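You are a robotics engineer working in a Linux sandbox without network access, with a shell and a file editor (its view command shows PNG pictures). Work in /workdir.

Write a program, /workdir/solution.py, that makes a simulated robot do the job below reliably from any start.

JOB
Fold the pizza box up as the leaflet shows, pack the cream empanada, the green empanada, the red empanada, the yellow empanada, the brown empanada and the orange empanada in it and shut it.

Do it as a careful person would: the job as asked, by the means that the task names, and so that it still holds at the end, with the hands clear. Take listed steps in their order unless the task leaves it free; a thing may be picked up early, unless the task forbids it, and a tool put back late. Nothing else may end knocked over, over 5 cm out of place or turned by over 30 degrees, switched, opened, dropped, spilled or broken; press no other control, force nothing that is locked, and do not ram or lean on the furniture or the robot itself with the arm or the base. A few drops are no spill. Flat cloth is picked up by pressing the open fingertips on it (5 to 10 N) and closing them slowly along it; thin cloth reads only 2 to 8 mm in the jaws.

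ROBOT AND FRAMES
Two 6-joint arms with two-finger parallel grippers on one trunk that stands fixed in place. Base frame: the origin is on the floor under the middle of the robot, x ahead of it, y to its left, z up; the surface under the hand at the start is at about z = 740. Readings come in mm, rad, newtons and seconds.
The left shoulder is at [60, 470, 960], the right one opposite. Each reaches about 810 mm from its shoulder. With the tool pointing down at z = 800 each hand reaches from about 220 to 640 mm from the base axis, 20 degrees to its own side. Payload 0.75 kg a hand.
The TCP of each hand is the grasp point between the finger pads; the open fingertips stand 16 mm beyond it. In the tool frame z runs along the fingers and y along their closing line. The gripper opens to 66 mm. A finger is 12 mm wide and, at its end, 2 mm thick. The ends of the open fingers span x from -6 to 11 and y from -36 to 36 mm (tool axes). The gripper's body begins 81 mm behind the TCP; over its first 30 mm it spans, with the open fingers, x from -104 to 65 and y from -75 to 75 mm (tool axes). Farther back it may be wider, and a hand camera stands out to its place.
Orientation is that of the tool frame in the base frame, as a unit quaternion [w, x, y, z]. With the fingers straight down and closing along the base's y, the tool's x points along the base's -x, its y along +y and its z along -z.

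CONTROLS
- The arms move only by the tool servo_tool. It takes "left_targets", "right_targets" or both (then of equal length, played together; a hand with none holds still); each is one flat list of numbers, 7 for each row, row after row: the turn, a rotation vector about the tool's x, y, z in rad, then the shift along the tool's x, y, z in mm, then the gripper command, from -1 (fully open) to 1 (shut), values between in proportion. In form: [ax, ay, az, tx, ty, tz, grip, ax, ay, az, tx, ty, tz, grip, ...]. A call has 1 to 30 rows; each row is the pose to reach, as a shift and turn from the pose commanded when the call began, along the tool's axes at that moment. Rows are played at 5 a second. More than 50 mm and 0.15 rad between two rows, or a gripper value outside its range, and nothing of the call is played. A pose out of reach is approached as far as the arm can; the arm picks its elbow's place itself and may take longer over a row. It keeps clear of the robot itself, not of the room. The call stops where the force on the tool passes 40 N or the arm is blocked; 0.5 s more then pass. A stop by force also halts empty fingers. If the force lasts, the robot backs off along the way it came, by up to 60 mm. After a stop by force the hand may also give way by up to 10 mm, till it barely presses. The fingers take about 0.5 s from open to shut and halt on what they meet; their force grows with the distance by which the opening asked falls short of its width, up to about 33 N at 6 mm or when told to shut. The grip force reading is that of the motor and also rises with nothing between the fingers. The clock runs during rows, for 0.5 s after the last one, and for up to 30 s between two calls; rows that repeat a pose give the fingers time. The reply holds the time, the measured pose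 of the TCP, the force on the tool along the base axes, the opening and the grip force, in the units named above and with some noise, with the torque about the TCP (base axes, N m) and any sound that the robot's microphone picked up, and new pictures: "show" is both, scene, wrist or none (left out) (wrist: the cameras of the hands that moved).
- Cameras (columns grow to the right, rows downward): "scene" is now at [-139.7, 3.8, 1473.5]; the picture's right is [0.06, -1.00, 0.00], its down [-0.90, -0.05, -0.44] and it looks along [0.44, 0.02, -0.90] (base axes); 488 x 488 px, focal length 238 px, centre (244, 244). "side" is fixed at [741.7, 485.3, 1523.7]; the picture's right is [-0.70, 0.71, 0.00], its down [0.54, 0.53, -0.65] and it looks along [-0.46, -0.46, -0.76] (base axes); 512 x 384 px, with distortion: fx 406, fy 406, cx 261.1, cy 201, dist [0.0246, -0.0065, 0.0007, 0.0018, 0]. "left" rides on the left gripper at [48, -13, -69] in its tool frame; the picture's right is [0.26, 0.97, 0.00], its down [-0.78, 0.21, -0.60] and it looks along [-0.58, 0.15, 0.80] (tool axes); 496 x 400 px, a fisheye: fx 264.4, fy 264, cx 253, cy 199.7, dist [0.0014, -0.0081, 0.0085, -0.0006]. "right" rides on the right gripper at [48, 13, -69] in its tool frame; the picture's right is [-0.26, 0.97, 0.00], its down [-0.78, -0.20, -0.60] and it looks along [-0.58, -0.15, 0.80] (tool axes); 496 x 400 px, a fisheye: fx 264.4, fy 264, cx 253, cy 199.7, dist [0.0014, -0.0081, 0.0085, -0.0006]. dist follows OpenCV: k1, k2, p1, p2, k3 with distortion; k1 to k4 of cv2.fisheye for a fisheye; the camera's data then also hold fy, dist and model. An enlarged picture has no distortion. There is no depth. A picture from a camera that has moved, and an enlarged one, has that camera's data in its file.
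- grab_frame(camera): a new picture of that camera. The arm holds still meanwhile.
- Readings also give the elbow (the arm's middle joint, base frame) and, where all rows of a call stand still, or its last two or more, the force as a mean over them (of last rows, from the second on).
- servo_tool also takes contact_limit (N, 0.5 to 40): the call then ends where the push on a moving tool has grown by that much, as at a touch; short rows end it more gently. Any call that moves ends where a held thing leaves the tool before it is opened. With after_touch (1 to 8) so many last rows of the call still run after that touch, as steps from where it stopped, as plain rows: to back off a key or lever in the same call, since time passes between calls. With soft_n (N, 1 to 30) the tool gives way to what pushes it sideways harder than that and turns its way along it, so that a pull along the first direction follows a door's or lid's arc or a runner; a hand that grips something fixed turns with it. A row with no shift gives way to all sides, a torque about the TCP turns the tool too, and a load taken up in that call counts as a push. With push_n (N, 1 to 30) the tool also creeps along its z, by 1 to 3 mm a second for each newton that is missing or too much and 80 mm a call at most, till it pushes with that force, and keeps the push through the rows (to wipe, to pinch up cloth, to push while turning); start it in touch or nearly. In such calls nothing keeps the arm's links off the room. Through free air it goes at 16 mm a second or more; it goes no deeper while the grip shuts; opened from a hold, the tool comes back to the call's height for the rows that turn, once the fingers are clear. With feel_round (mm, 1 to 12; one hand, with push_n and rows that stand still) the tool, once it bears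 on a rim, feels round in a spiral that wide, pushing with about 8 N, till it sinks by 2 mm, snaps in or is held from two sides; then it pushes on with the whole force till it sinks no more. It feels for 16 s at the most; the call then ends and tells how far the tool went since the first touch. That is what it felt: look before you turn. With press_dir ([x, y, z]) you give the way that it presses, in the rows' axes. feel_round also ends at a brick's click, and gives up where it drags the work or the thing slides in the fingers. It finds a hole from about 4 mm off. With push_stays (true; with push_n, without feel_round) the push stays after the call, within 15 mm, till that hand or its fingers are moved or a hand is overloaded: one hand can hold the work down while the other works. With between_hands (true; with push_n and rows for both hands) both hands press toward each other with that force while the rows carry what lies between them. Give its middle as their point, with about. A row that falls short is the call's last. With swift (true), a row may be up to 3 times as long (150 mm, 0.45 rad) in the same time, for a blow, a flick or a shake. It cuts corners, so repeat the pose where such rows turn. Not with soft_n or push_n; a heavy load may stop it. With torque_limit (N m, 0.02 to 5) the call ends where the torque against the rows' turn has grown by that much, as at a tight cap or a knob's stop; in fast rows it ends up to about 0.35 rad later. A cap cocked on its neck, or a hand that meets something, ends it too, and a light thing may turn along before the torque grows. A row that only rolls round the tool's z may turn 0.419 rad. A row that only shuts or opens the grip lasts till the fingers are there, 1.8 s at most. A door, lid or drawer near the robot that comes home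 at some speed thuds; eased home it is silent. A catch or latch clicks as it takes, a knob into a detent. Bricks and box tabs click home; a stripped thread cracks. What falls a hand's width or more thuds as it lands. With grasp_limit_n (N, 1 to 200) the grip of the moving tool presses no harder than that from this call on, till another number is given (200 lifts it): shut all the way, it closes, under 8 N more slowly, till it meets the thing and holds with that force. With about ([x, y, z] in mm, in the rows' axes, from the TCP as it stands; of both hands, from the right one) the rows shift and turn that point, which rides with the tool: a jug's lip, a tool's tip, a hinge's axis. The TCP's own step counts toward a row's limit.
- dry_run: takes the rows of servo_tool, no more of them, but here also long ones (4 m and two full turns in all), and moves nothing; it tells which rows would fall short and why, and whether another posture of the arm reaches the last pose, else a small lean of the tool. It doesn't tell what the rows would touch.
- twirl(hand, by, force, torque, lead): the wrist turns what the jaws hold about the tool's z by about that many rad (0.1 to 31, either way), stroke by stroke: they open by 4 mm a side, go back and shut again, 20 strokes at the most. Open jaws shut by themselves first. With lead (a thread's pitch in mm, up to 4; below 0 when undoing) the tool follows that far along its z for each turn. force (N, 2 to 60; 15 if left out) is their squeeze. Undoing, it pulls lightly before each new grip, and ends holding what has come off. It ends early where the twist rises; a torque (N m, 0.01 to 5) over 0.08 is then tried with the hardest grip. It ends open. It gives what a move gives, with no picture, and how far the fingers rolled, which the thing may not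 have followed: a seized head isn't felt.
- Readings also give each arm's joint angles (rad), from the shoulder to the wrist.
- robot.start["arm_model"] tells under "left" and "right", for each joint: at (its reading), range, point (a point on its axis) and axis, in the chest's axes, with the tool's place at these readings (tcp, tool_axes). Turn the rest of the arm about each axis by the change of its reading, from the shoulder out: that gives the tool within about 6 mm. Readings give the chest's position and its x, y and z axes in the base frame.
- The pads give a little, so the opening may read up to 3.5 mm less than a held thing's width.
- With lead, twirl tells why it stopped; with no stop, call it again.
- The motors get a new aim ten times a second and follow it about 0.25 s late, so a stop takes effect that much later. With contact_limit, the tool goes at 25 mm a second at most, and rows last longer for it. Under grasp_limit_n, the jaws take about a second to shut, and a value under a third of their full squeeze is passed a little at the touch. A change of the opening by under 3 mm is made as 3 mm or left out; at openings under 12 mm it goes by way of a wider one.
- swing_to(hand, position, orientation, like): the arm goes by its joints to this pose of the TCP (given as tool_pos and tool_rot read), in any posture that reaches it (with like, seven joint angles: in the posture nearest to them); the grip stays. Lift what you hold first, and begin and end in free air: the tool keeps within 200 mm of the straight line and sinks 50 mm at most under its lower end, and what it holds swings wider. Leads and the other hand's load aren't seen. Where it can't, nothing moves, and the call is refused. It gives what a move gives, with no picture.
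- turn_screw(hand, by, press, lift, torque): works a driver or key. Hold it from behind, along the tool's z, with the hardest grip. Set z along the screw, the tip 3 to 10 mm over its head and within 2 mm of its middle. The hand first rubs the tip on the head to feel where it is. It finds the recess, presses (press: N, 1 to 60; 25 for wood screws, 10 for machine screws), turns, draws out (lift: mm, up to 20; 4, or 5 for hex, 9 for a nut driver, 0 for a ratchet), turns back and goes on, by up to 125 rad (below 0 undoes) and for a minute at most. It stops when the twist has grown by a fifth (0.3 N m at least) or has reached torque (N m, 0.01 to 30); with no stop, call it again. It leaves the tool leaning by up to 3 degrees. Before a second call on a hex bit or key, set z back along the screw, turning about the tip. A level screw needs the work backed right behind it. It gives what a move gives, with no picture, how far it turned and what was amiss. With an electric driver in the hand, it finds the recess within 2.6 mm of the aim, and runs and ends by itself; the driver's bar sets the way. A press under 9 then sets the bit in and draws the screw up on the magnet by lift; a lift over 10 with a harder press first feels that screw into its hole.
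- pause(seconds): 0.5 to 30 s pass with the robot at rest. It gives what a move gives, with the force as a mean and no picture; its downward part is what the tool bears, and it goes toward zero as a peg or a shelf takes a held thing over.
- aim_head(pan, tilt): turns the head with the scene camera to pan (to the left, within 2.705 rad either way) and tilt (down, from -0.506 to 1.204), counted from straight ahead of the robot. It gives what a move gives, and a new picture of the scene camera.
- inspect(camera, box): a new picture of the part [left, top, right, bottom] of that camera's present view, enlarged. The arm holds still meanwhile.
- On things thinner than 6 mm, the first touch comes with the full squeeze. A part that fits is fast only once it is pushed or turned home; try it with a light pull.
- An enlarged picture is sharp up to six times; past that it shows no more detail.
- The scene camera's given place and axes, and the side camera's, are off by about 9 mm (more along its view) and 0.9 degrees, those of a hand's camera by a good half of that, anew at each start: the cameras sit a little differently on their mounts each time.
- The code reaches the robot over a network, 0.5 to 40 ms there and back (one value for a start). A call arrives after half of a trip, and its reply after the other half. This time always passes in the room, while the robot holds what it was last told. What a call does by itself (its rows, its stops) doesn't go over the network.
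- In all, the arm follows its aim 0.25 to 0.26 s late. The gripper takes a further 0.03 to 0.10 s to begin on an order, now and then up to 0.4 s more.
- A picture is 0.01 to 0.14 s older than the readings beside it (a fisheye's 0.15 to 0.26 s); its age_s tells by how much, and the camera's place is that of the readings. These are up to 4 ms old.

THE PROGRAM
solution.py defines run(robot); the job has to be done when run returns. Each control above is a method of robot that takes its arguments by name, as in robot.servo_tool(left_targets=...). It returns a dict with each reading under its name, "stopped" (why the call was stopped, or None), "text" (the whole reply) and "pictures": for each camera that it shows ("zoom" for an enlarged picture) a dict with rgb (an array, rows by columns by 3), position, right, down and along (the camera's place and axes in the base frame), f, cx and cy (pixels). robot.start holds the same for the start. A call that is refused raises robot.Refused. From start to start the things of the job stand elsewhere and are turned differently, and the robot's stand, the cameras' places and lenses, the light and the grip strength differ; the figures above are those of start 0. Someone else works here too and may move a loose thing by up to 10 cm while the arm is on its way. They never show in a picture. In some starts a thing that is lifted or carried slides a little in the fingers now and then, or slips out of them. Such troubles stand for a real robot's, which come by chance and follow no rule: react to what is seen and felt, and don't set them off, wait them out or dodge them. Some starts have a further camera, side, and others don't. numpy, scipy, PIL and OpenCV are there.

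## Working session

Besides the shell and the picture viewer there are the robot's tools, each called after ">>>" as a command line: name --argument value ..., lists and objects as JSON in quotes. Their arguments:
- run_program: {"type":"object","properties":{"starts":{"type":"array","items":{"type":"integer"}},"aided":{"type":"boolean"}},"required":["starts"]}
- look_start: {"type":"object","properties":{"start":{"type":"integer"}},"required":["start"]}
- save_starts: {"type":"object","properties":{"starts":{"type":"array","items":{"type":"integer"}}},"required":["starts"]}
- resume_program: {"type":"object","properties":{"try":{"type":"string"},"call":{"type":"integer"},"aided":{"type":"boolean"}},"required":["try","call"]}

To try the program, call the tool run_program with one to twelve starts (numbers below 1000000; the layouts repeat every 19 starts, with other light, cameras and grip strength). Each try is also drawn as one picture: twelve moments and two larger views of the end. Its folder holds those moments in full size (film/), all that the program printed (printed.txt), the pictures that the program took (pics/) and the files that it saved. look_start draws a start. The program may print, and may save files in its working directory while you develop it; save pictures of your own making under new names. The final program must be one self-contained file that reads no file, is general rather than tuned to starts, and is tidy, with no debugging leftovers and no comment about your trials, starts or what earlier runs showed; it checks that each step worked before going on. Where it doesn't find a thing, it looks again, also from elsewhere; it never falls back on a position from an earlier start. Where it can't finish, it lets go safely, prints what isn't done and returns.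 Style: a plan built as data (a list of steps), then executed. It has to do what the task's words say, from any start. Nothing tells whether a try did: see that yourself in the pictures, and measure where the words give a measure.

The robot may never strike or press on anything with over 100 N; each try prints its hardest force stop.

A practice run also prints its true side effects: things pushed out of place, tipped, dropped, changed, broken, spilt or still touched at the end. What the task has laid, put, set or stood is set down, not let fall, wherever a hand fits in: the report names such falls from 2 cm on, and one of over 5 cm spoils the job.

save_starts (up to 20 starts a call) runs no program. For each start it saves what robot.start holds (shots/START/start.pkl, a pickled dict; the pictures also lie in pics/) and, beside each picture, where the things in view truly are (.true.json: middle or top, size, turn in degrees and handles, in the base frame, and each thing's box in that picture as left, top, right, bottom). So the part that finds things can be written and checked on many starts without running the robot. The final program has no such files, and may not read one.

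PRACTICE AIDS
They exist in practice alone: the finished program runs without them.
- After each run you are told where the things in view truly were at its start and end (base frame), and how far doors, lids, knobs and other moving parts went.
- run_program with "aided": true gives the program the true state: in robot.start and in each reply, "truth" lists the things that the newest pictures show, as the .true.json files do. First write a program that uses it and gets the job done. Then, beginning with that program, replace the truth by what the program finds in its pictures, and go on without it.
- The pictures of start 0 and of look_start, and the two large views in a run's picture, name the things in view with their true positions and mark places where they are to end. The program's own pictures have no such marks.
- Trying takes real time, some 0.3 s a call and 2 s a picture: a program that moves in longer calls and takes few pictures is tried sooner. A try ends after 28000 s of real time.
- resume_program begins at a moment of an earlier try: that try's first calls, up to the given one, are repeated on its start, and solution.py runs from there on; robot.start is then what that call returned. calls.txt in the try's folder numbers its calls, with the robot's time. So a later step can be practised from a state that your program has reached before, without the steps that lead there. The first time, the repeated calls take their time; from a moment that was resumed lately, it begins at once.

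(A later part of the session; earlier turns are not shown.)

View /workdir/tmp/r_010_zoom.png

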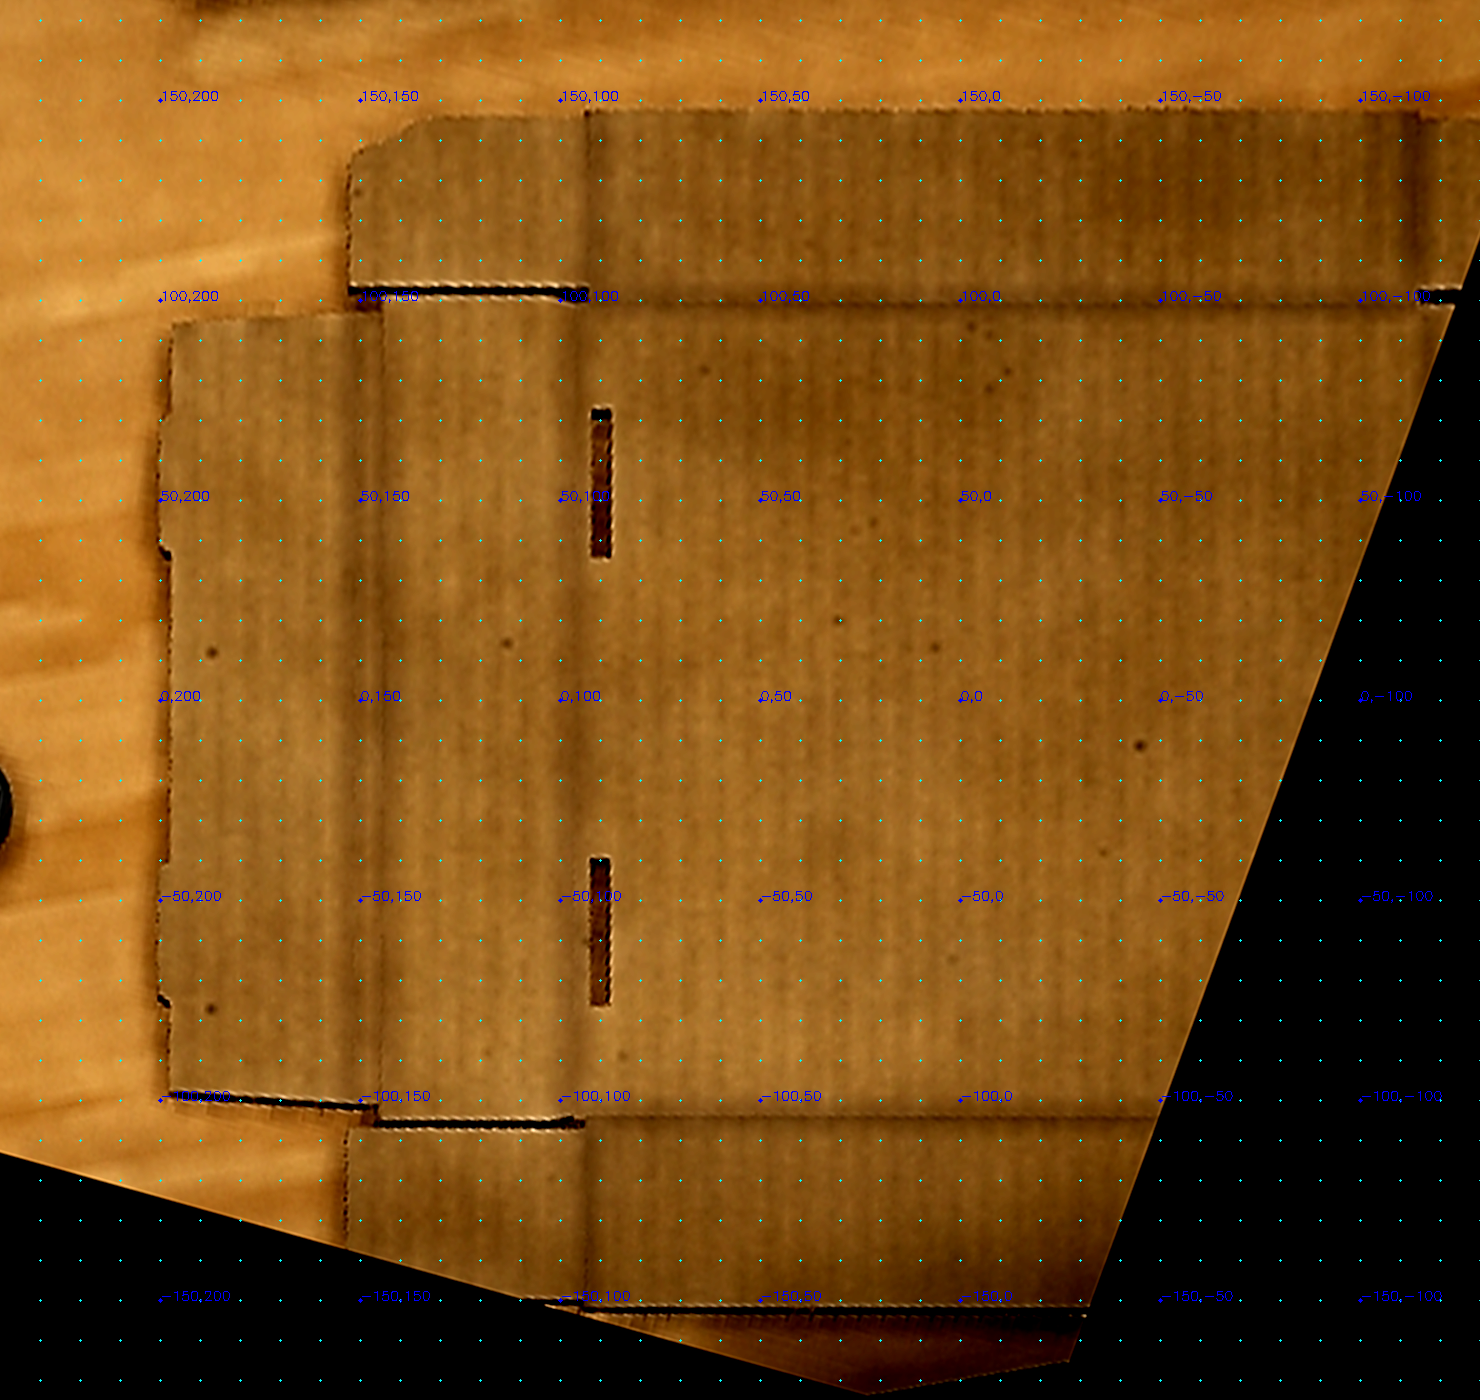

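View /workdir/tmp/r_011_zoom.png

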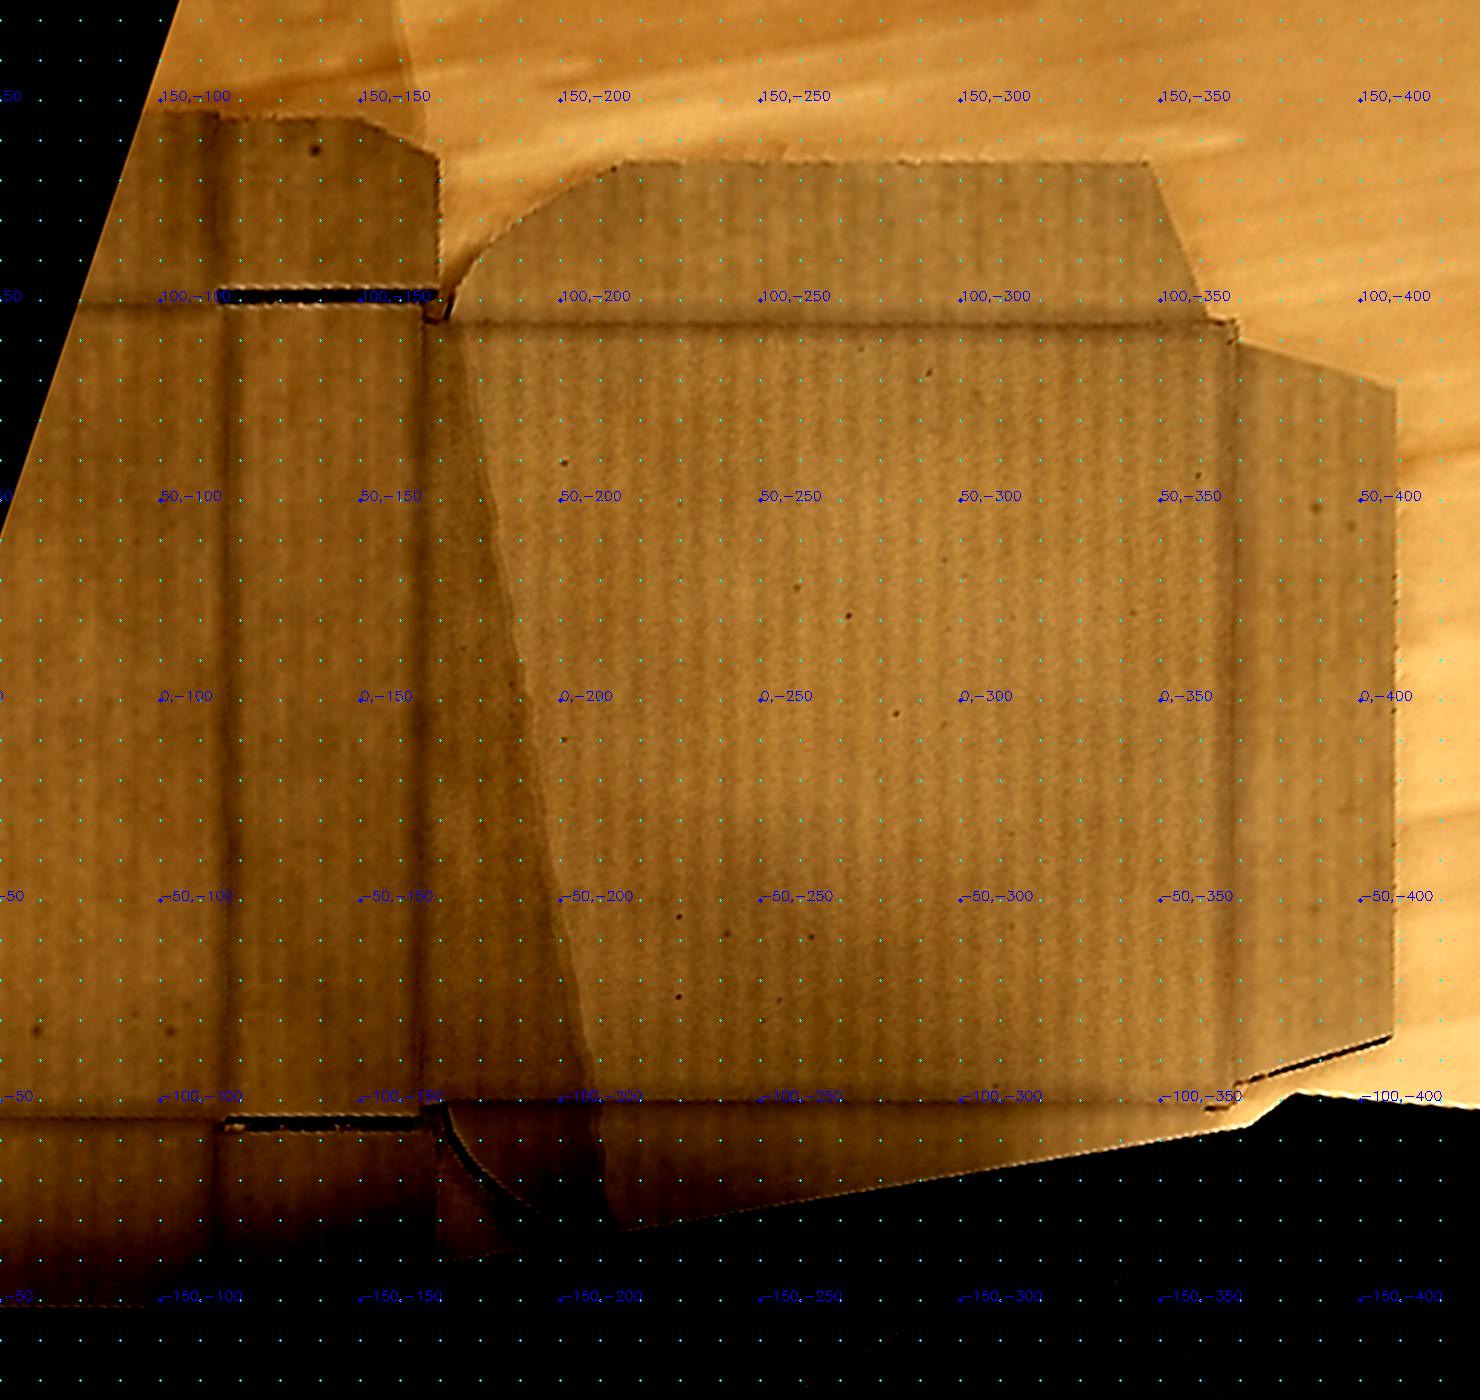

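```bash
mkdir -p /workdir/dev; cd /workdir; cat > dev/lib0.py <<'EOF'
import numpy as np, pickle, cv2, time, os
from scipy.spatial.transform import Rotation as Rot
from PIL import Image
np.set_printoptions(precision=1, suppress=True, linewidth=160)
DOWN = np.array([[-1., 0, 0], [0, 1, 0], [0, 0, -1]])
def rv(v): return Rot.from_rotvec(np.asarray(v, float)).as_matrix()
def rz(d): return rv([0, 0, np.radians(d)])
def rx(d): return rv([np.radians(d), 0, 0])
def ry(d): return rv([0, np.radians(d), 0])
def logr(R): return Rot.from_matrix(R).as_rotvec()
def q2r(q): return Rot.from_quat([q[1], q[2], q[3], q[0]]).as_matrix()
def r2q(R):
    q = Rot.from_matrix(R).as_quat(); return [float(q[3]), float(q[0]), float(q[1]), float(q[2])]
def gw(w): return float(np.clip(1 - w / 33., -1, 1))
def project(p, P):
    d = np.asarray(P, float) - p['position']; x = d @ p['right']; y = d @ p['down']; z = d @ p['along']
    if p.get('model') == 'fisheye':
        r = np.hypot(x, y) + 1e-9; t = np.arctan2(r, z); k = p['dist']
        s = t * (1 + k[0] * t**2 + k[1] * t**4 + k[2] * t**6 + k[3] * t**8) / r
        return np.stack([p['cx'] + p['f'] * x * s, p['cy'] + p['fy'] * y * s], -1)
    return np.stack([p['cx'] + p['f'] * x / z, p['cy'] + p['f'] * y / z], -1)
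class Dev:
    def __init__(s, robot):
        s.r = robot; s.last = robot.start; s.cmd = {}; s.w = {'left': 66., 'right': 66.}; s.n = 0; s.truth = {}
        s.note(robot.start); s.n = 0
    def note(s, r):
        s.n += 1
        if 'right_tool_pos' in r: s.last = r
        for t in r.get('truth') or []:
            s.truth[t['name']] = dict(t, n=s.n)
        return r
    def save(s):
        pickle.dump((s.cmd, s.w, s.n, s.truth), open(f'state_{s.n}.pkl', 'wb'))
    def load(s, f):
        s.cmd, s.w, s.n, s.truth = pickle.load(open(f, 'rb'))
    def meas(s, h): return np.array(s.last[h + '_tool_pos']), q2r(s.last[h + '_tool_rot'])
    def swing(s, h, p, R, **k):
        s.note(s.r.swing_to(hand=h, position=[float(v) for v in p], orientation=r2q(R), **k)); s.cmd[h] = (np.array(p, float), R)
    def rows(s, h, poses, **k):
        r = None
        for i in range(0, len(poses), 30):
            p0, R0 = s.cmd[h]; flat = []
            for p, R, w in poses[i:i + 30]:
                flat += list(logr(R0.T @ R)) + list(R0.T @ (p - p0)) + [gw(w)]
            r = s.note(s.r.servo_tool(**{h + '_targets': [float(v) for v in flat]}, **k))
            s.cmd[h] = (np.array(p, float), R); s.w[h] = w
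            if r['stopped']: print('STOPPED', r['stopped']); break
        return r
    def path(s, h, way, step=25., ang=.1, wstep=20., **k):
        p0, R0 = s.cmd[h]; w0 = s.w[h]; out = []
        for p, R, w in way:
            p = p0 if p is None else np.array(p, float); R = R0 if R is None else R; w = w0 if w is None else w
            d = logr(R0.T @ R)
            n = int(max(1, np.ceil(np.linalg.norm(p - p0) / step), np.ceil(np.linalg.norm(d) / ang), np.ceil(abs(w - w0) / wstep)))
            for i in range(1, n + 1): out.append((p0 + (p - p0) * i / n, R0 @ rv(d * i / n), w0 + (w - w0) * i / n))
            p0, R0, w0 = p, R, w
        return s.rows(h, out, **k)
    def go(s, h, p=None, R=None, w=None, **k): return s.path(h, [(p, R, w)], **k)
    def show(s, h, tag=''):
        p, R = s.meas(h); c, C = s.cmd[h]; L = s.last
        snd = [l for l in L['text'].split('\n') if 'sound' in l or 'heard' in l]
        print(f'{s.n} {tag} t={L["time"]} cmd', c, 'meas-cmd', p - c, 'rot', np.degrees(logr(R @ C.T)), 'F', L[h + '_wrist_force'], 'w', L[h + '_width'], 'gf', L[h + '_finger_force'], *snd)
    def scene(s):
        r = s.note(s.r.grab_frame(camera='scene')); s.sc = r['pictures']['scene']; return s.sc
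    def head(s, pan, tilt):
        r = s.note(s.r.aim_head(pan=pan, tilt=tilt)); s.sc = r['pictures']['scene']; return s.sc
    def zoom(s, cam, pic, P, half):
        u, v = project(pic, P); H, W = pic['rgb'].shape[:2]
        u = np.clip(u, half, W - half); v = np.clip(v, half, H - half)
        return s.note(s.r.inspect(camera=cam, box=[int(u - half), int(v - half), int(u + half), int(v + half)]))['pictures']['zoom']
    def angles(s):
        b = s.truth.get('pizza box')
        print('   truth', b and (b['centre'], b['yaw'], b['tilt'], b['n']), {k[10:]: (v['now'], v['n']) for k, v in s.truth.items() if 'now' in v and abs(v['now']) > .5})
EOF
cat > dev/e1.py <<'EOF'
def run(robot):
    print(os.getcwd(), os.path.exists('/workdir/dev/lib0.py'))
    d=Dev(robot); h='right'
    b=d.truth['pizza box']; c=np.array(b['centre'][:2]+[743.]); B=rz(b['yaw']-180)
    W=lambda x,y,z: c+B@np.array([x,y,z],float)
    d.swing('left',[330,400,1050],DOWN)
    R=B@rz(90)@DOWN
    d.swing(h,W(0,0,160),R); d.show(h)
    d.head(-0.45,0.9)
    t=time.time()
    d.go(h,W(0,0,100),show='wrist'); d.show(h); print('real',time.time()-t)
    d.zoom('scene',d.sc,W(0,0,150),50)
    d.go(h,W(0,0,50),R=B@DOWN,show='wrist'); d.show(h)
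    d.zoom('scene',d.sc,W(0,0,80),42)
    d.note(robot.grab_frame(camera='side'))
    for z in (35,30,27,24,21,18,15,12,9,6,3,0,-3):
        d.go(h,W(0,0,z)); d.show(h,f'z{z}')
    print(d.last['text'])
    d.note(robot.grab_frame(camera='right'))
    d.zoom('scene',d.sc,W(0,0,40),42); d.angles()
    d.go(h,W(0,-40,-3),step=10,show='both'); d.show(h); d.angles()
    d.go(h,W(0,-40,-3),R=B@rz(15)@DOWN,ang=.05,show='both'); d.show(h); d.angles()
    d.go(h,W(0,-40,50),show='both'); d.show(h); d.angles()
    d.go(h,w=0,show='wrist'); d.show(h)
    d.zoom('scene',d.sc,W(0,-40,80),42)
EOF
cat dev/lib0.py dev/e1.py > solution.py
```

```text
(no output)
```

>>> run_program --starts '[18]' --aided true

```text
start 18: the program ran to its end; ended at 25 s after 28 calls; force stops 1, the hardest at 41 N; side effects: none; picture: runs/003_start18/film.png
truly, at the start (base frame, mm): pizza box middle [383.0, -314.0, 741.0], turned 170.0 degrees; empanada middle [460.0, 176.0, 754.0], turned 134.0 degrees; pizza box inside top [383.0, -316.0, 743.0], turned 170.0 degrees; empanada middle [524.0, 101.0, 754.0], turned 124.0 degrees; empanada middle [401.0, 126.0, 754.0], turned 127.0 degrees; empanada middle [465.0, 50.0, 754.0], turned 137.0 degrees; empanada middle [341.0, 75.0, 754.0], turned 135.0 degrees; empanada middle [405.0, 0.0, 754.0], turned 126.0 degrees; baking sheet middle [434.0, 89.0, 744.0], turned 130.0 degrees; pizza box front wall middle [405.0, -185.0, 741.0], turned to -0.0 degrees (shut 90.0, open 0.0); pizza box right front ear middle [282.0, -162.0, 741.0], turned to -0.0 degrees (shut 90.0, open 0.0); pizza box right side middle [259.0, -293.0, 741.0], turned to 0.0 degrees (shut 90.0, open 0.0); pizza box wall top middle [410.0, -158.0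, 741.0], turned to 0.0 degrees (shut 90.0, open 0.0); pizza box inner wall middle [414.0, -132.0, 741.0], turned to 0.0 degrees (shut 90.0, open 0.0); pizza box left front ear middle [529.0, -205.0, 741.0], turned to -0.0 degrees (shut 90.0, open 0.0); pizza box left side middle [507.0, -336.0, 741.0], turned to 0.0 degrees (shut 90.0, open 0.0)
truly, at the end (base frame, mm): pizza box middle [386.0, -341.0, 742.0], turned 170.0 degrees; empanada middle [460.0, 176.0, 754.0], turned 134.0 degrees; pizza box inside top [385.0, -342.0, 743.0], turned 170.0 degrees; empanada middle [524.0, 101.0, 754.0], turned 124.0 degrees; empanada middle [401.0, 126.0, 754.0], turned 127.0 degrees; empanada middle [465.0, 50.0, 754.0], turned 137.0 degrees; empanada middle [341.0, 75.0, 754.0], turned 135.0 degrees; empanada middle [405.0, 0.0, 754.0], turned 126.0 degrees; pizza box right side middle [262.0, -320.0, 742.0], turned to 0.0 degrees (shut 90.0, open 0.0); pizza box back wall middle [364.0, -470.0, 741.0], turned to -0.0 degrees (shut 90.0, open 0.0); pizza box left side middle [510.0, -361.0, 742.0], turned to 0.0 degrees (shut 90.0, open 0.0); pizza box front wall middle [407.0, -212.0, 742.0], turned to 0.0 degrees (shut 90.0, open 0.0); pizza box right back ear middle [240.0, -448.0, 742.0], turned to 0.0 degrees (shut 90.0, open 0.0); pizza box wall top middle [412.0, -185.0, 742.0], turned to 0.0 degrees (shut 90.0, open 0.0); pizza box left back ear middle [488.0, -490.0, 742.0], turned to 0.0 degrees (shut 90.0, open 0.0); pizza box right front ear middle [284.0, -189.0, 742.0], turned to 0.0 degrees (shut 90.0, open 0.0)
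truly, parts that move: pizza box front wall turns from 90 (shut) to 0 (open) degrees: -0 at the start, -0 to -0 on the way, 0 at the end; pizza box right front ear turns from 90 (shut) to 0 (open) degrees: -0 at the start, -0 to -0 on the way, 0 at the end; pizza box right side turns from 90 (shut) to 0 (open) degrees: 0 at the start, 0 to 0 on the way, 0 at the end; pizza box wall top turns from 90 (shut) to 0 (open) degrees: 0 at the start, 0 to 0 on the way, 0 at the end; pizza box inner wall turns from 90 (shut) to 0 (open) degrees: 0 at the start, 0 to 0 on the way, 0 at the end; pizza box left front ear turns from 90 (shut) to 0 (open) degrees: -0 at the start, -0 to -0 on the way, -0 at the end; pizza box left side turns from 90 (shut) to 0 (open) degrees: 0 at the start, 0 to 0 on the way, 0 at the end; pizza box back wall turns from 90 (shut) to 0 (open) degrees: -0 at the start, -0 to -0 on the way, -0 at the end
83. -314.  758.] meas-cmd [-2.4  0.4  1.7] rot [-0.2  0.5  0.4] F [-3.1, -1.2, 11.5] w 65.9 gf 0.0
16 z12 t=15.1 cmd [ 383. -314.  755.] meas-cmd [-2.2  0.6  4.5] rot [-0.1  0.5  0.4] F [-6.9, -2.4, 22.0] w 65.5 gf 0.0
17 z9 t=15.8 cmd [ 383. -314.  752.] meas-cmd [-1.7  0.5  7.4] rot [-0.2  0.4  0.2] F [-8.6, -4.1, 28.7] w 65.1 gf 0.1
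18 z6 t=16.5 cmd [ 383. -314.  749.] meas-cmd [-1.1  1.  10.2] rot [0.  0.1 0.2] F [-11.1, -5.6, 31.9] w 65.1 gf 0.0
STOPPED stopped in row 1 (right hand): the force on the tool passed its limit at 41 N (the readings are from after the stop); the commanded pose is now the measured one
19 z3 t=17.5 cmd [ 383. -314.  746.] meas-cmd [-0.7  1.5 13.4] rot [0.2 0.1 0.5] F [0.9, 0.2, 0.6] w 65.9 gf 0.1
20 z0 t=18.2 cmd [ 383. -314.  743.] meas-cmd [ 0.2  2.  16.4] rot [ 0.3 -0.3  0.2] F [-0.8, 0.4, 1.1] w 65.9 gf 0.0
21 z-3 t=18.9 cmd [ 383. -314.  740.] meas-cmd [ 0.3  2.  19.2] rot [ 0.4 -0.3  0.2] F [-3.1, -1.4, 9.6] w 65.9 gf 0.1
time: 18.9
left_tool_pos: [331.2, 398.1, 1044.7]
left_tool_rot: [-0.009, 0.002, 1.0, 0.001]
left_wrist_force: [1.2, -0.9, 0.3]
left_moment: [0.03, -0.01, 0.03]
left_width: 65.9
left_finger_force: 0.1
left_joint angles: [0.257, -0.244, 0.0, 1.887, 0.003, 1.518, 0.253]
left_elbow: [46.0, 474.0, 1264.9]
right_tool_pos: [383.3, -312.0, 759.2]
right_tool_rot: [0.002, 0.085, 0.996, 0.004]
right_wrist_force: [-3.1, -1.4, 9.6]
right_moment: [-0.24, 0.2, -0.04]
right_width: 65.9
right_finger_force: 0.1
right_joint angles: [0.452, 0.454, 0.0, 2.072, 0.009, 0.611, 0.613]
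right_elbow: [225.9, -388.9, 1204.0]
right joints allow a turn about the tool's z of: [2.443, -3.665]
chest position: [-0.1, -0.1, 960.0]
chest axes: [[1.0, 0.0, 0.0002], [0.0, 1.0, -0.0001], [-0.0002, 0.0001, 1.0]]
head pan, tilt: [-0.449, 0.901]
stops so far: 1, the hardest at 41 N
   truth ([385.0, -313.0, 741.0], 170.0, 0, 23) {}
24  t=20.4 cmd [ 376.1 -353.4  740. ] meas-cmd [ 4.8 13.6 19.7] rot [ 1.1 -1.4  1.2] F [1.6, 6.3, 11.3] w 65.1 gf 0.1
   truth ([383.0, -336.0, 741.0], 170.0, 0, 24) {}
25  t=22.2 cmd [ 376.1 -353.4  740. ] meas-cmd [-0.5 10.1 19.1] rot [ 0.7 -0.4  0.3] F [-4.6, 2.8, 14.5] w 65.5 gf 0.1
   truth ([386.0, -340.0, 741.0], 170.0, 0, 25) {}
26  t=23.3 cmd [ 376.1 -353.4  793. ] meas-cmd [-5.5  1.4  7. ] rot [0.1 0.9 0.3] F [0.5, 0.2, -2.0] w 65.9 gf 0.1
   truth ([386.0, -341.0, 742.0], 170.0, 0, 26) {}
27  t=25.0 cmd [ 376.1 -353.4  793. ] meas-cmd [-5.8  1.   7.7] rot [-0.2  1.   0.5] F [-0.6, 0.4, -2.3] w 0.0 gf 25.4
```

```bash
cd /workdir; ls runs runs/003*/pics; cat runs/003*/printed.txt
```

```text
runs:
002_start18
003_start18

runs/003_start18/pics:
000_left.json
000_left.png
000_right.json
000_right.png
000_scene.json
000_scene.png
000_side.json
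000_side.png
003_scene.json
003_scene.png
004_right.json
004_right.png
005_zoom.json
005_zoom.png
006_right.json
006_right.png
007_zoom.json
007_zoom.png
008_side.json
008_side.png
024_right.json
024_right.png
025_zoom.json
025_zoom.png
026_right.json
026_right.png
026_scene.json
026_scene.png
027_right.json
027_right.png
027_scene.json
027_scene.png
028_right.json
028_right.png
028_scene.json
028_scene.png
029_right.json
029_right.png
030_zoom.json
030_zoom.png
/workdir/runs/003_start18 True
2  t=3.4 cmd [ 383. -314.  903.] meas-cmd [-2.1  0.7 -1.9] rot [-0.2  0.1 -0.2] F [-0.3, 1.1, 2.1] w 65.9 gf 0.0
4  t=5.7 cmd [ 383. -314.  843.] meas-cmd [-2.8  0.9 -1. ] rot [-0.1  0.2 -0.2] F [1.2, 0.7, 1.2] w 65.9 gf 0.0
real 1.5758349895477295
6  t=9.4 cmd [ 383. -314.  793.] meas-cmd [-3.9 -0.6 -4. ] rot [-0.4  0.7  0.6] F [-1.0, -0.7, 1.5] w 65.9 gf 0.1
9 z35 t=10.1 cmd [ 383. -314.  778.] meas-cmd [-3.2 -0.2 -2.6] rot [-0.4  0.7  0.5] F [-0.2, 0.6, 1.6] w 65.9 gf 0.2
10 z30 t=10.8 cmd [ 383. -314.  773.] meas-cmd [-2.2  0.2 -2.2] rot [-0.2  0.6  0.5] F [-0.3, 0.1, 1.7] w 65.9 gf 0.1
11 z27 t=11.6 cmd [ 383. -314.  770.] meas-cmd [-2.1  0.2 -2.1] rot [-0.2  0.6  0.4] F [1.1, 0.7, 1.6] w 65.9 gf 0.0
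12 z24 t=12.3 cmd [ 383. -314.  767.] meas-cmd [-2.6  0.  -2.7] rot [-0.3  0.7  0.2] F [-0.1, 0.3, 2.1] w 65.9 gf 0.0
13 z21 t=13.0 cmd [ 383. -314.  764.] meas-cmd [-2.7  0.  -2.4] rot [-0.3  0.7  0.2] F [0.2, 0.1, 1.5] w 65.9 gf 0.1
14 z18 t=13.7 cmd [ 383. -314.  761.] meas-cmd [-2.5  0.4 -1.2] rot [-0.2  0.5  0.4] F [0.4, -0.2, 4.8] w 65.9 gf 0.0
15 z15 t=14.4 cmd [ 383. -314.  758.] meas-cmd [-2.4  0.4  1.7] rot [-0.2  0.5  0.4] F [-3.1, -1.2, 11.5] w 65.9 gf 0.0
16 z12 t=15.1 cmd [ 383. -314.  755.] meas-cmd [-2.2  0.6  4.5] rot [-0.1  0.5  0.4] F [-6.9, -2.4, 22.0] w 65.5 gf 0.0
17 z9 t=15.8 cmd [ 383. -314.  752.] meas-cmd [-1.7  0.5  7.4] rot [-0.2  0.4  0.2] F [-8.6, -4.1, 28.7] w 65.1 gf 0.1
18 z6 t=16.5 cmd [ 383. -314.  749.] meas-cmd [-1.1  1.  10.2] rot [0.  0.1 0.2] F [-11.1, -5.6, 31.9] w 65.1 gf 0.0
STOPPED stopped in row 1 (right hand): the force on the tool passed its limit at 41 N (the readings are from after the stop); the commanded pose is now the measured one
19 z3 t=17.5 cmd [ 383. -314.  746.] meas-cmd [-0.7  1.5 13.4] rot [0.2 0.1 0.5] F [0.9, 0.2, 0.6] w 65.9 gf 0.1
20 z0 t=18.2 cmd [ 383. -314.  743.] meas-cmd [ 0.2  2.  16.4] rot [ 0.3 -0.3  0.2] F [-0.8, 0.4, 1.1] w 65.9 gf 0.0
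21 z-3 t=18.9 cmd [ 383. -314.  740.] meas-cmd [ 0.3  2.  19.2] rot [ 0.4 -0.3  0.2] F [-3.1, -1.4, 9.6] w 65.9 gf 0.1
time: 18.9
left_tool_pos: [331.2, 398.1, 1044.7]
left_tool_rot: [-0.009, 0.002, 1.0, 0.001]
left_wrist_force: [1.2, -0.9, 0.3]
left_moment: [0.03, -0.01, 0.03]
left_width: 65.9
left_finger_force: 0.1
left_joint angles: [0.257, -0.244, 0.0, 1.887, 0.003, 1.518, 0.253]
left_elbow: [46.0, 474.0, 1264.9]
right_tool_pos: [383.3, -312.0, 759.2]
right_tool_rot: [0.002, 0.085, 0.996, 0.004]
right_wrist_force: [-3.1, -1.4, 9.6]
right_moment: [-0.24, 0.2, -0.04]
right_width: 65.9
right_finger_force: 0.1
right_joint angles: [0.452, 0.454, 0.0, 2.072, 0.009, 0.611, 0.613]
right_elbow: [225.9, -388.9, 1204.0]
right joints allow a turn about the tool's z of: [2.443, -3.665]
chest position: [-0.1, -0.1, 960.0]
chest axes: [[1.0, 0.0, 0.0002], [0.0, 1.0, -0.0001], [-0.0002, 0.0001, 1.0]]
head pan, tilt: [-0.449, 0.901]
stops so far: 1, the hardest at 41 N
   truth ([385.0, -313.0, 741.0], 170.0, 0, 23) {}
24  t=20.4 cmd [ 376.1 -353.4  740. ] meas-cmd [ 4.8 13.6 19.7] rot [ 1.1 -1.4  1.2] F [1.6, 6.3, 11.3] w 65.1 gf 0.1
   truth ([383.0, -336.0, 741.0], 170.0, 0, 24) {}
25  t=22.2 cmd [ 376.1 -353.4  740. ] meas-cmd [-0.5 10.1 19.1] rot [ 0.7 -0.4  0.3] F [-4.6, 2.8, 14.5] w 65.5 gf 0.1
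   truth ([386.0, -340.0, 741.0], 170.0, 0, 25) {}
26  t=23.3 cmd [ 376.1 -353.4  793. ] meas-cmd [-5.5  1.4  7. ] rot [0.1 0.9 0.3] F [0.5, 0.2, -2.0] w 65.9 gf 0.1
   truth ([386.0, -341.0, 742.0], 170.0, 0, 26) {}
27  t=25.0 cmd [ 376.1 -353.4  793. ] meas-cmd [-5.8  1.   7.7] rot [-0.2  1.   0.5] F [-0.6, 0.4, -2.3] w 0.0 gf 25.4
```

```bash
cd /workdir; cat > dev/m.py <<'EOF'
#!/usr/bin/env python3
"""m.py RUN [cols] name name ... -> tmp/m.png montage"""
import sys,glob,os,numpy as np
from PIL import Image,ImageDraw
a=sys.argv[1:]
run=sorted(glob.glob(f'/workdir/runs/{a[0]}*'))[-1] if a[0]!='last' else sorted(glob.glob('/workdir/runs/*'))[-1]
cols=int(a[1]); S=int(a[2]); fs=[]
for n in a[3:]:
    fs+=sorted(glob.glob(f'{run}/pics/{n}*.png')) or sorted(glob.glob(f'{run}/{n}'))
rows=(len(fs)+cols-1)//cols
M=Image.new('RGB',(cols*S,rows*S))
for i,f in enumerate(fs):
    im=Image.open(f).convert('RGB'); k=S/max(im.size); im=im.resize((int(im.width*k),int(im.height*k)),Image.LANCZOS)
    ImageDraw.Draw(im).text((3,3),os.path.basename(f)[:-4],fill=(255,0,255))
    M.paste(im,((i%cols)*S,(i//cols)*S))
M.save('/workdir/tmp/m.png'); print(run,len(fs))
EOF
chmod +x dev/m.py; dev/m.py 003 3 490 004 005 006 007 008 024 025 029 030
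```

```text
/workdir/runs/003_start18 9
```

View /workdir/tmp/m.png

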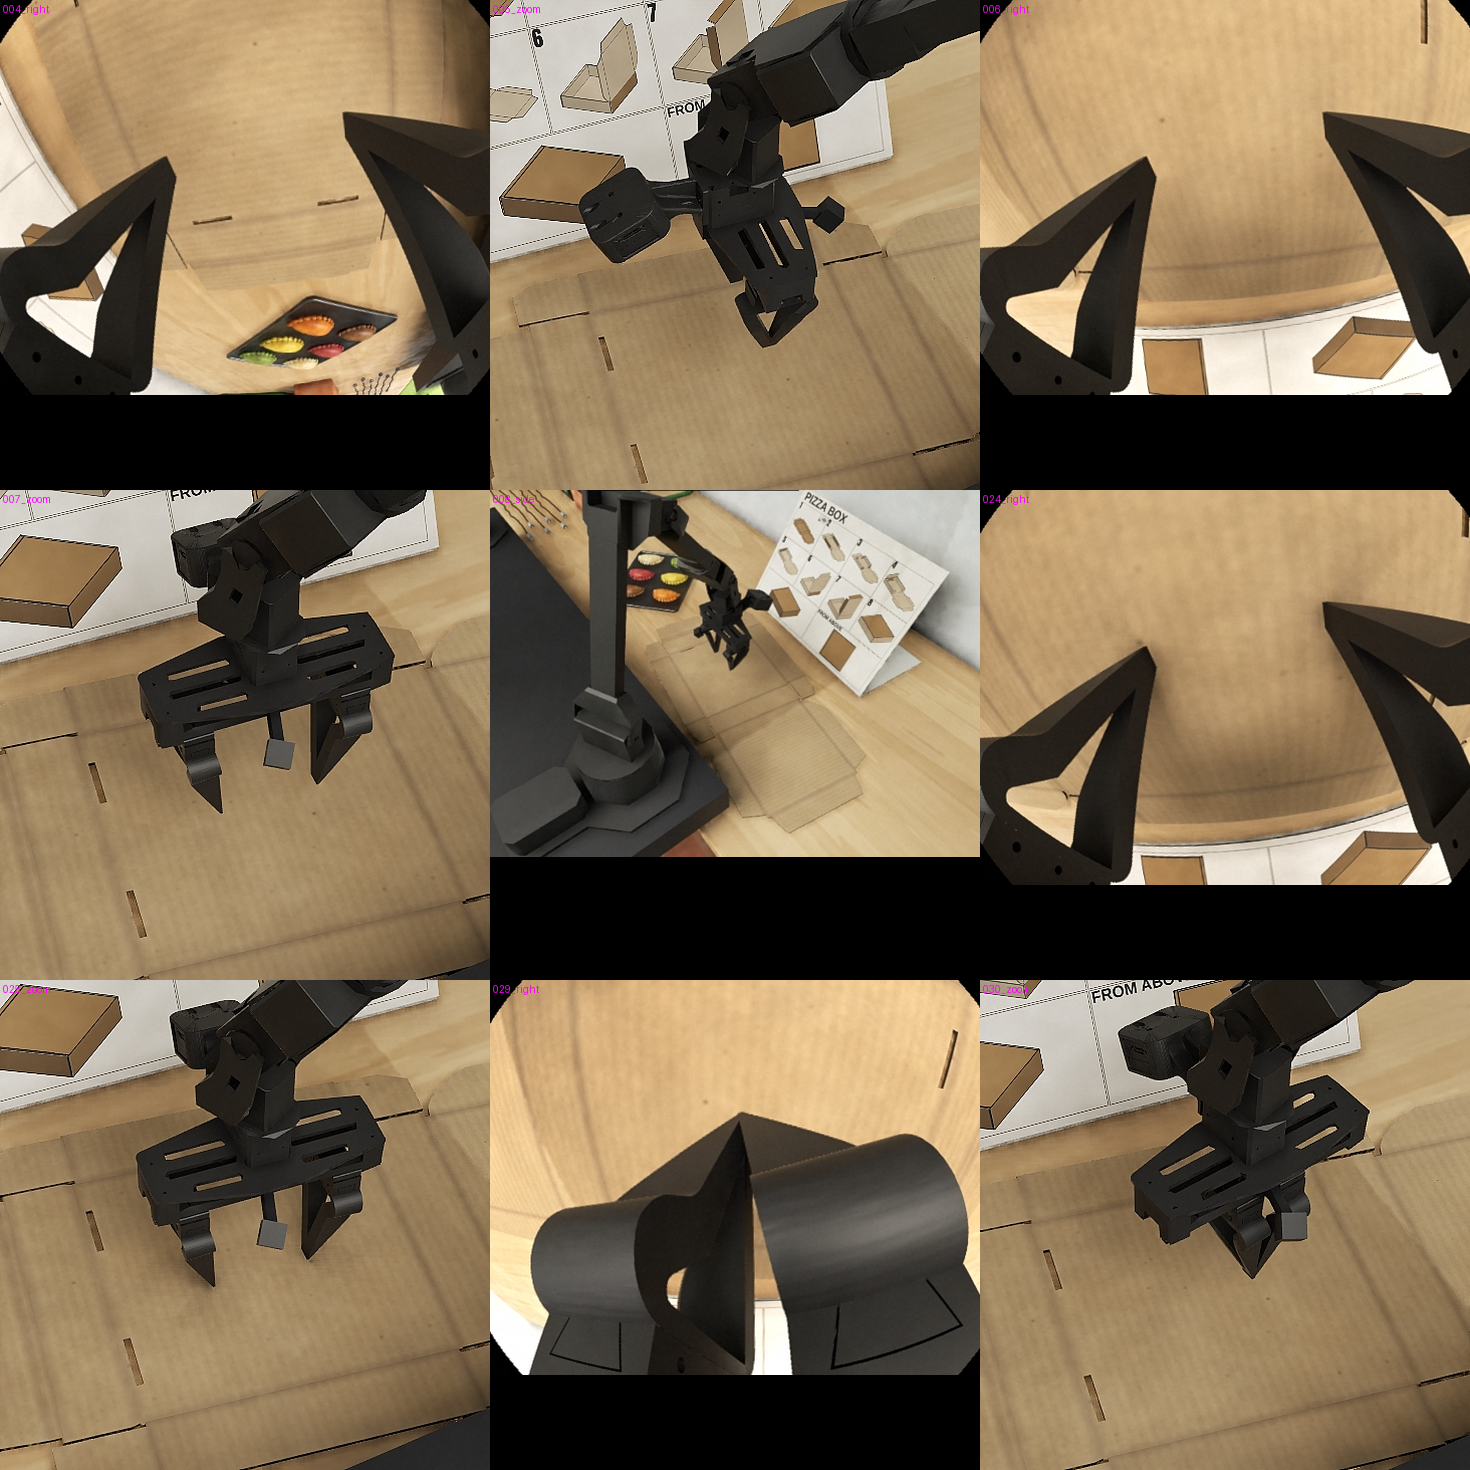

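```bash
cd /workdir; cat > dev/e2.py <<'EOF'
def run(robot):
    d=Dev(robot); h='right'
    b=d.truth['pizza box']; c=np.array(b['centre'][:2]+[743.]); B=rz(b['yaw']-180)
    W=lambda x,y,z: c+B@np.array([x,y,z],float)
    d.swing('left',[330,400,1050],DOWN)
    R0=B@rz(90)@DOWN
    TIP=np.array([0,0,16.])
    def pose(x,y,z,lean):
        R=B@ry(lean)@rz(90)@DOWN
        return W(x,y,z)-R@TIP,R
    d.swing(h,W(0,0,160),R0); d.show(h)
    d.head(-0.45,0.9)
    d.go(h,*pose(-126,0,60,0),show='wrist')
    d.go(h,*pose(-126,0,15,0),show='wrist')
    for lean in (-8,-4,0,4,8):
        d.go(h,*pose(-126,0,15,lean),step=5,ang=.03)
        d.go(h,*pose(-126,0,-3+abs(lean)*.58,lean),step=2,show='wrist'); d.show(h,f'lean {lean}')
        p,R=d.meas(h); print('    tips',B.T@(p+R@[0,-33,16]-c),B.T@(p+R@[0,33,16]-c),d.last['right_moment'])
        d.go(h,*pose(-126,0,15,lean),step=5,ang=.03)
    d.save()
EOF
cat dev/lib0.py dev/e2.py > solution.py
```

```text
(no output)
```

>>> run_program --starts '[18]' --aided true

```text
start 18: the program ran to its end; ended at 29 s after 20 calls; force stops 0; side effects: none; picture: runs/004_start18/film.png
truly, at the start (base frame, mm): pizza box middle [383.0, -314.0, 741.0], turned 170.0 degrees; empanada middle [460.0, 176.0, 754.0], turned 134.0 degrees; pizza box inside top [383.0, -316.0, 743.0], turned 170.0 degrees; empanada middle [524.0, 101.0, 754.0], turned 124.0 degrees; empanada middle [401.0, 126.0, 754.0], turned 127.0 degrees; empanada middle [465.0, 50.0, 754.0], turned 137.0 degrees; empanada middle [341.0, 75.0, 754.0], turned 135.0 degrees; empanada middle [405.0, 0.0, 754.0], turned 126.0 degrees; baking sheet middle [434.0, 89.0, 744.0], turned 130.0 degrees; pizza box front wall middle [405.0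, -185.0, 741.0], turned to -0.0 degrees (shut 90.0, open 0.0); pizza box right front ear middle [282.0, -162.0, 741.0], turned to -0.0 degrees (shut 90.0, open 0.0); pizza box right side middle [259.0, -293.0, 741.0], turned to 0.0 degrees (shut 90.0, open 0.0); pizza box wall top middle [410.0, -158.0, 741.0], turned to 0.0 degrees (shut 90.0, open 0.0); pizza box inner wall middle [414.0, -132.0, 741.0], turned to 0.0 degrees (shut 90.0, open 0.0); pizza box left front ear middle [529.0, -205.0, 741.0], turned to -0.0 degrees (shut 90.0, open 0.0); pizza box left side middle [507.0, -336.0, 741.0], turned to 0.0 degrees (shut 90.0, open 0.0)
truly, at the end (base frame, mm): pizza box middle [383.0, -314.0, 741.0], turned 170.0 degrees; empanada middle [460.0, 176.0, 754.0], turned 134.0 degrees; pizza box inside top [383.0, -316.0, 743.0], turned 170.0 degrees; empanada middle [524.0, 101.0, 754.0], turned 124.0 degrees; empanada middle [401.0, 126.0, 754.0], turned 127.0 degrees; empanada middle [465.0, 50.0, 754.0], turned 137.0 degrees; empanada middle [341.0, 75.0, 754.0], turned 135.0 degrees; empanada middle [405.0, 0.0, 754.0], turned 126.0 degrees; pizza box right side middle [259.0, -293.0, 741.0], turned to 0.0 degrees (shut 90.0, open 0.0); pizza box right back ear middle [237.0, -421.0, 741.0], turned to 0.0 degrees (shut 90.0, open 0.0); pizza box right front ear middle [282.0, -162.0, 741.0], turned to -0.0 degrees (shut 90.0, open 0.0); pizza box back wall middle [361.0, -443.0, 741.0], turned to -0.0 degrees (shut 90.0, open 0.0); pizza box front wall middle [405.0, -185.0, 741.0], turned to -0.0 degrees (shut 90.0, open 0.0); pizza box wall top middle [410.0, -158.0, 741.0], turned to 0.0 degrees (shut 90.0, open 0.0); pizza box inner wall middle [414.0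, -132.0, 741.0], turned to 0.0 degrees (shut 90.0, open 0.0); pizza box left side middle [507.0, -336.0, 741.0], turned to 0.0 degrees (shut 90.0, open 0.0)
truly, parts that move: pizza box front wall turns from 90 (shut) to 0 (open) degrees: -0 at the start, -0 to -0 on the way, -0 at the end; pizza box right front ear turns from 90 (shut) to 0 (open) degrees: -0 at the start, -0 to -0 on the way, -0 at the end; pizza box right side turns from 90 (shut) to 0 (open) degrees: 0 at the start, 0 to 0 on the way, 0 at the end; pizza box wall top turns from 90 (shut) to 0 (open) degrees: 0 at the start, 0 to 0 on the way, 0 at the end; pizza box inner wall turns from 90 (shut) to 0 (open) degrees: 0 at the start, 0 to 0 on the way, 0 at the end; pizza box left front ear turns from 90 (shut) to 0 (open) degrees: -0 at the start, -0 to -0 on the way, -0 at the end; pizza box left side turns from 90 (shut) to 0 (open) degrees: 0 at the start, 0 to 0 on the way, 0 at the end; pizza box back wall turns from 90 (shut) to 0 (open) degrees: -0 at the start, -0 to -0 on the way, -0 at the end
2  t=3.4 cmd [ 383. -314.  903.] meas-cmd [-2.1  0.7 -1.9] rot [-0.2  0.1 -0.2] F [-0.3, 1.1, 2.1] w 65.9 gf 0.0
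7 lean -8 t=9.8 cmd [ 256.7 -291.7  760.5] meas-cmd [-1.  -2.6  8.8] rot [-0.6  1.2 -0.3] F [2.9, 1.7, -2.0] w 65.9 gf 0.0
    tips [-94.1  -3.1  14.4] [-159.6   -2.8    6.4] [-0.08, 0.13, -0.06]
10 lean -4 t=14.4 cmd [ 257.8 -291.9  758.3] meas-cmd [-2.6 -2.4 10.9] rot [-0.2  0.9  0.3] F [-0.8, -0.6, 2.3] w 65.9 gf 0.1
    tips [-95.5  -2.7  12. ] [-161.4   -3.1    8.4] [-0.02, 0.06, -0.01]
13 lean 0 t=19.2 cmd [ 258.9 -292.1  756. ] meas-cmd [-4.2 -3.2 11.4] rot [-0.6  1.   0.2] F [-2.1, -1.1, 0.9] w 65.9 gf 0.0
    tips [-96.9  -4.    7.9] [-162.8   -4.2    8.9] [-0.07, 0.05, -0.02]
16 lean 4 t=23.8 cmd [ 260.  -292.3  758.3] meas-cmd [-4.1 -2.5 10.7] rot [-0.3  0.9 -0.1] F [-1.1, -0.5, 1.3] w 65.9 gf 0.0
    tips [-97.   -3.3   7.3] [-162.7   -3.2   12.8] [-0.05, 0.01, 0.0]
19 lean 8 t=28.1 cmd [ 261.1 -292.5  760.5] meas-cmd [-3.2 -1.7 11.8] rot [-0.5  0.7  0.2] F [-0.8, 0.1, 1.9] w 65.9 gf 0.1
    tips [-96.4  -2.3   8.6] [-161.7   -2.5   18.4] [-0.07, 0.05, -0.02]
```

```bash
cd /workdir; dev/m.py last 3 490 '0[0-9][1-9]_right' '0[1-9]0_right'
```

```text
/workdir/runs/004_start18 7
```

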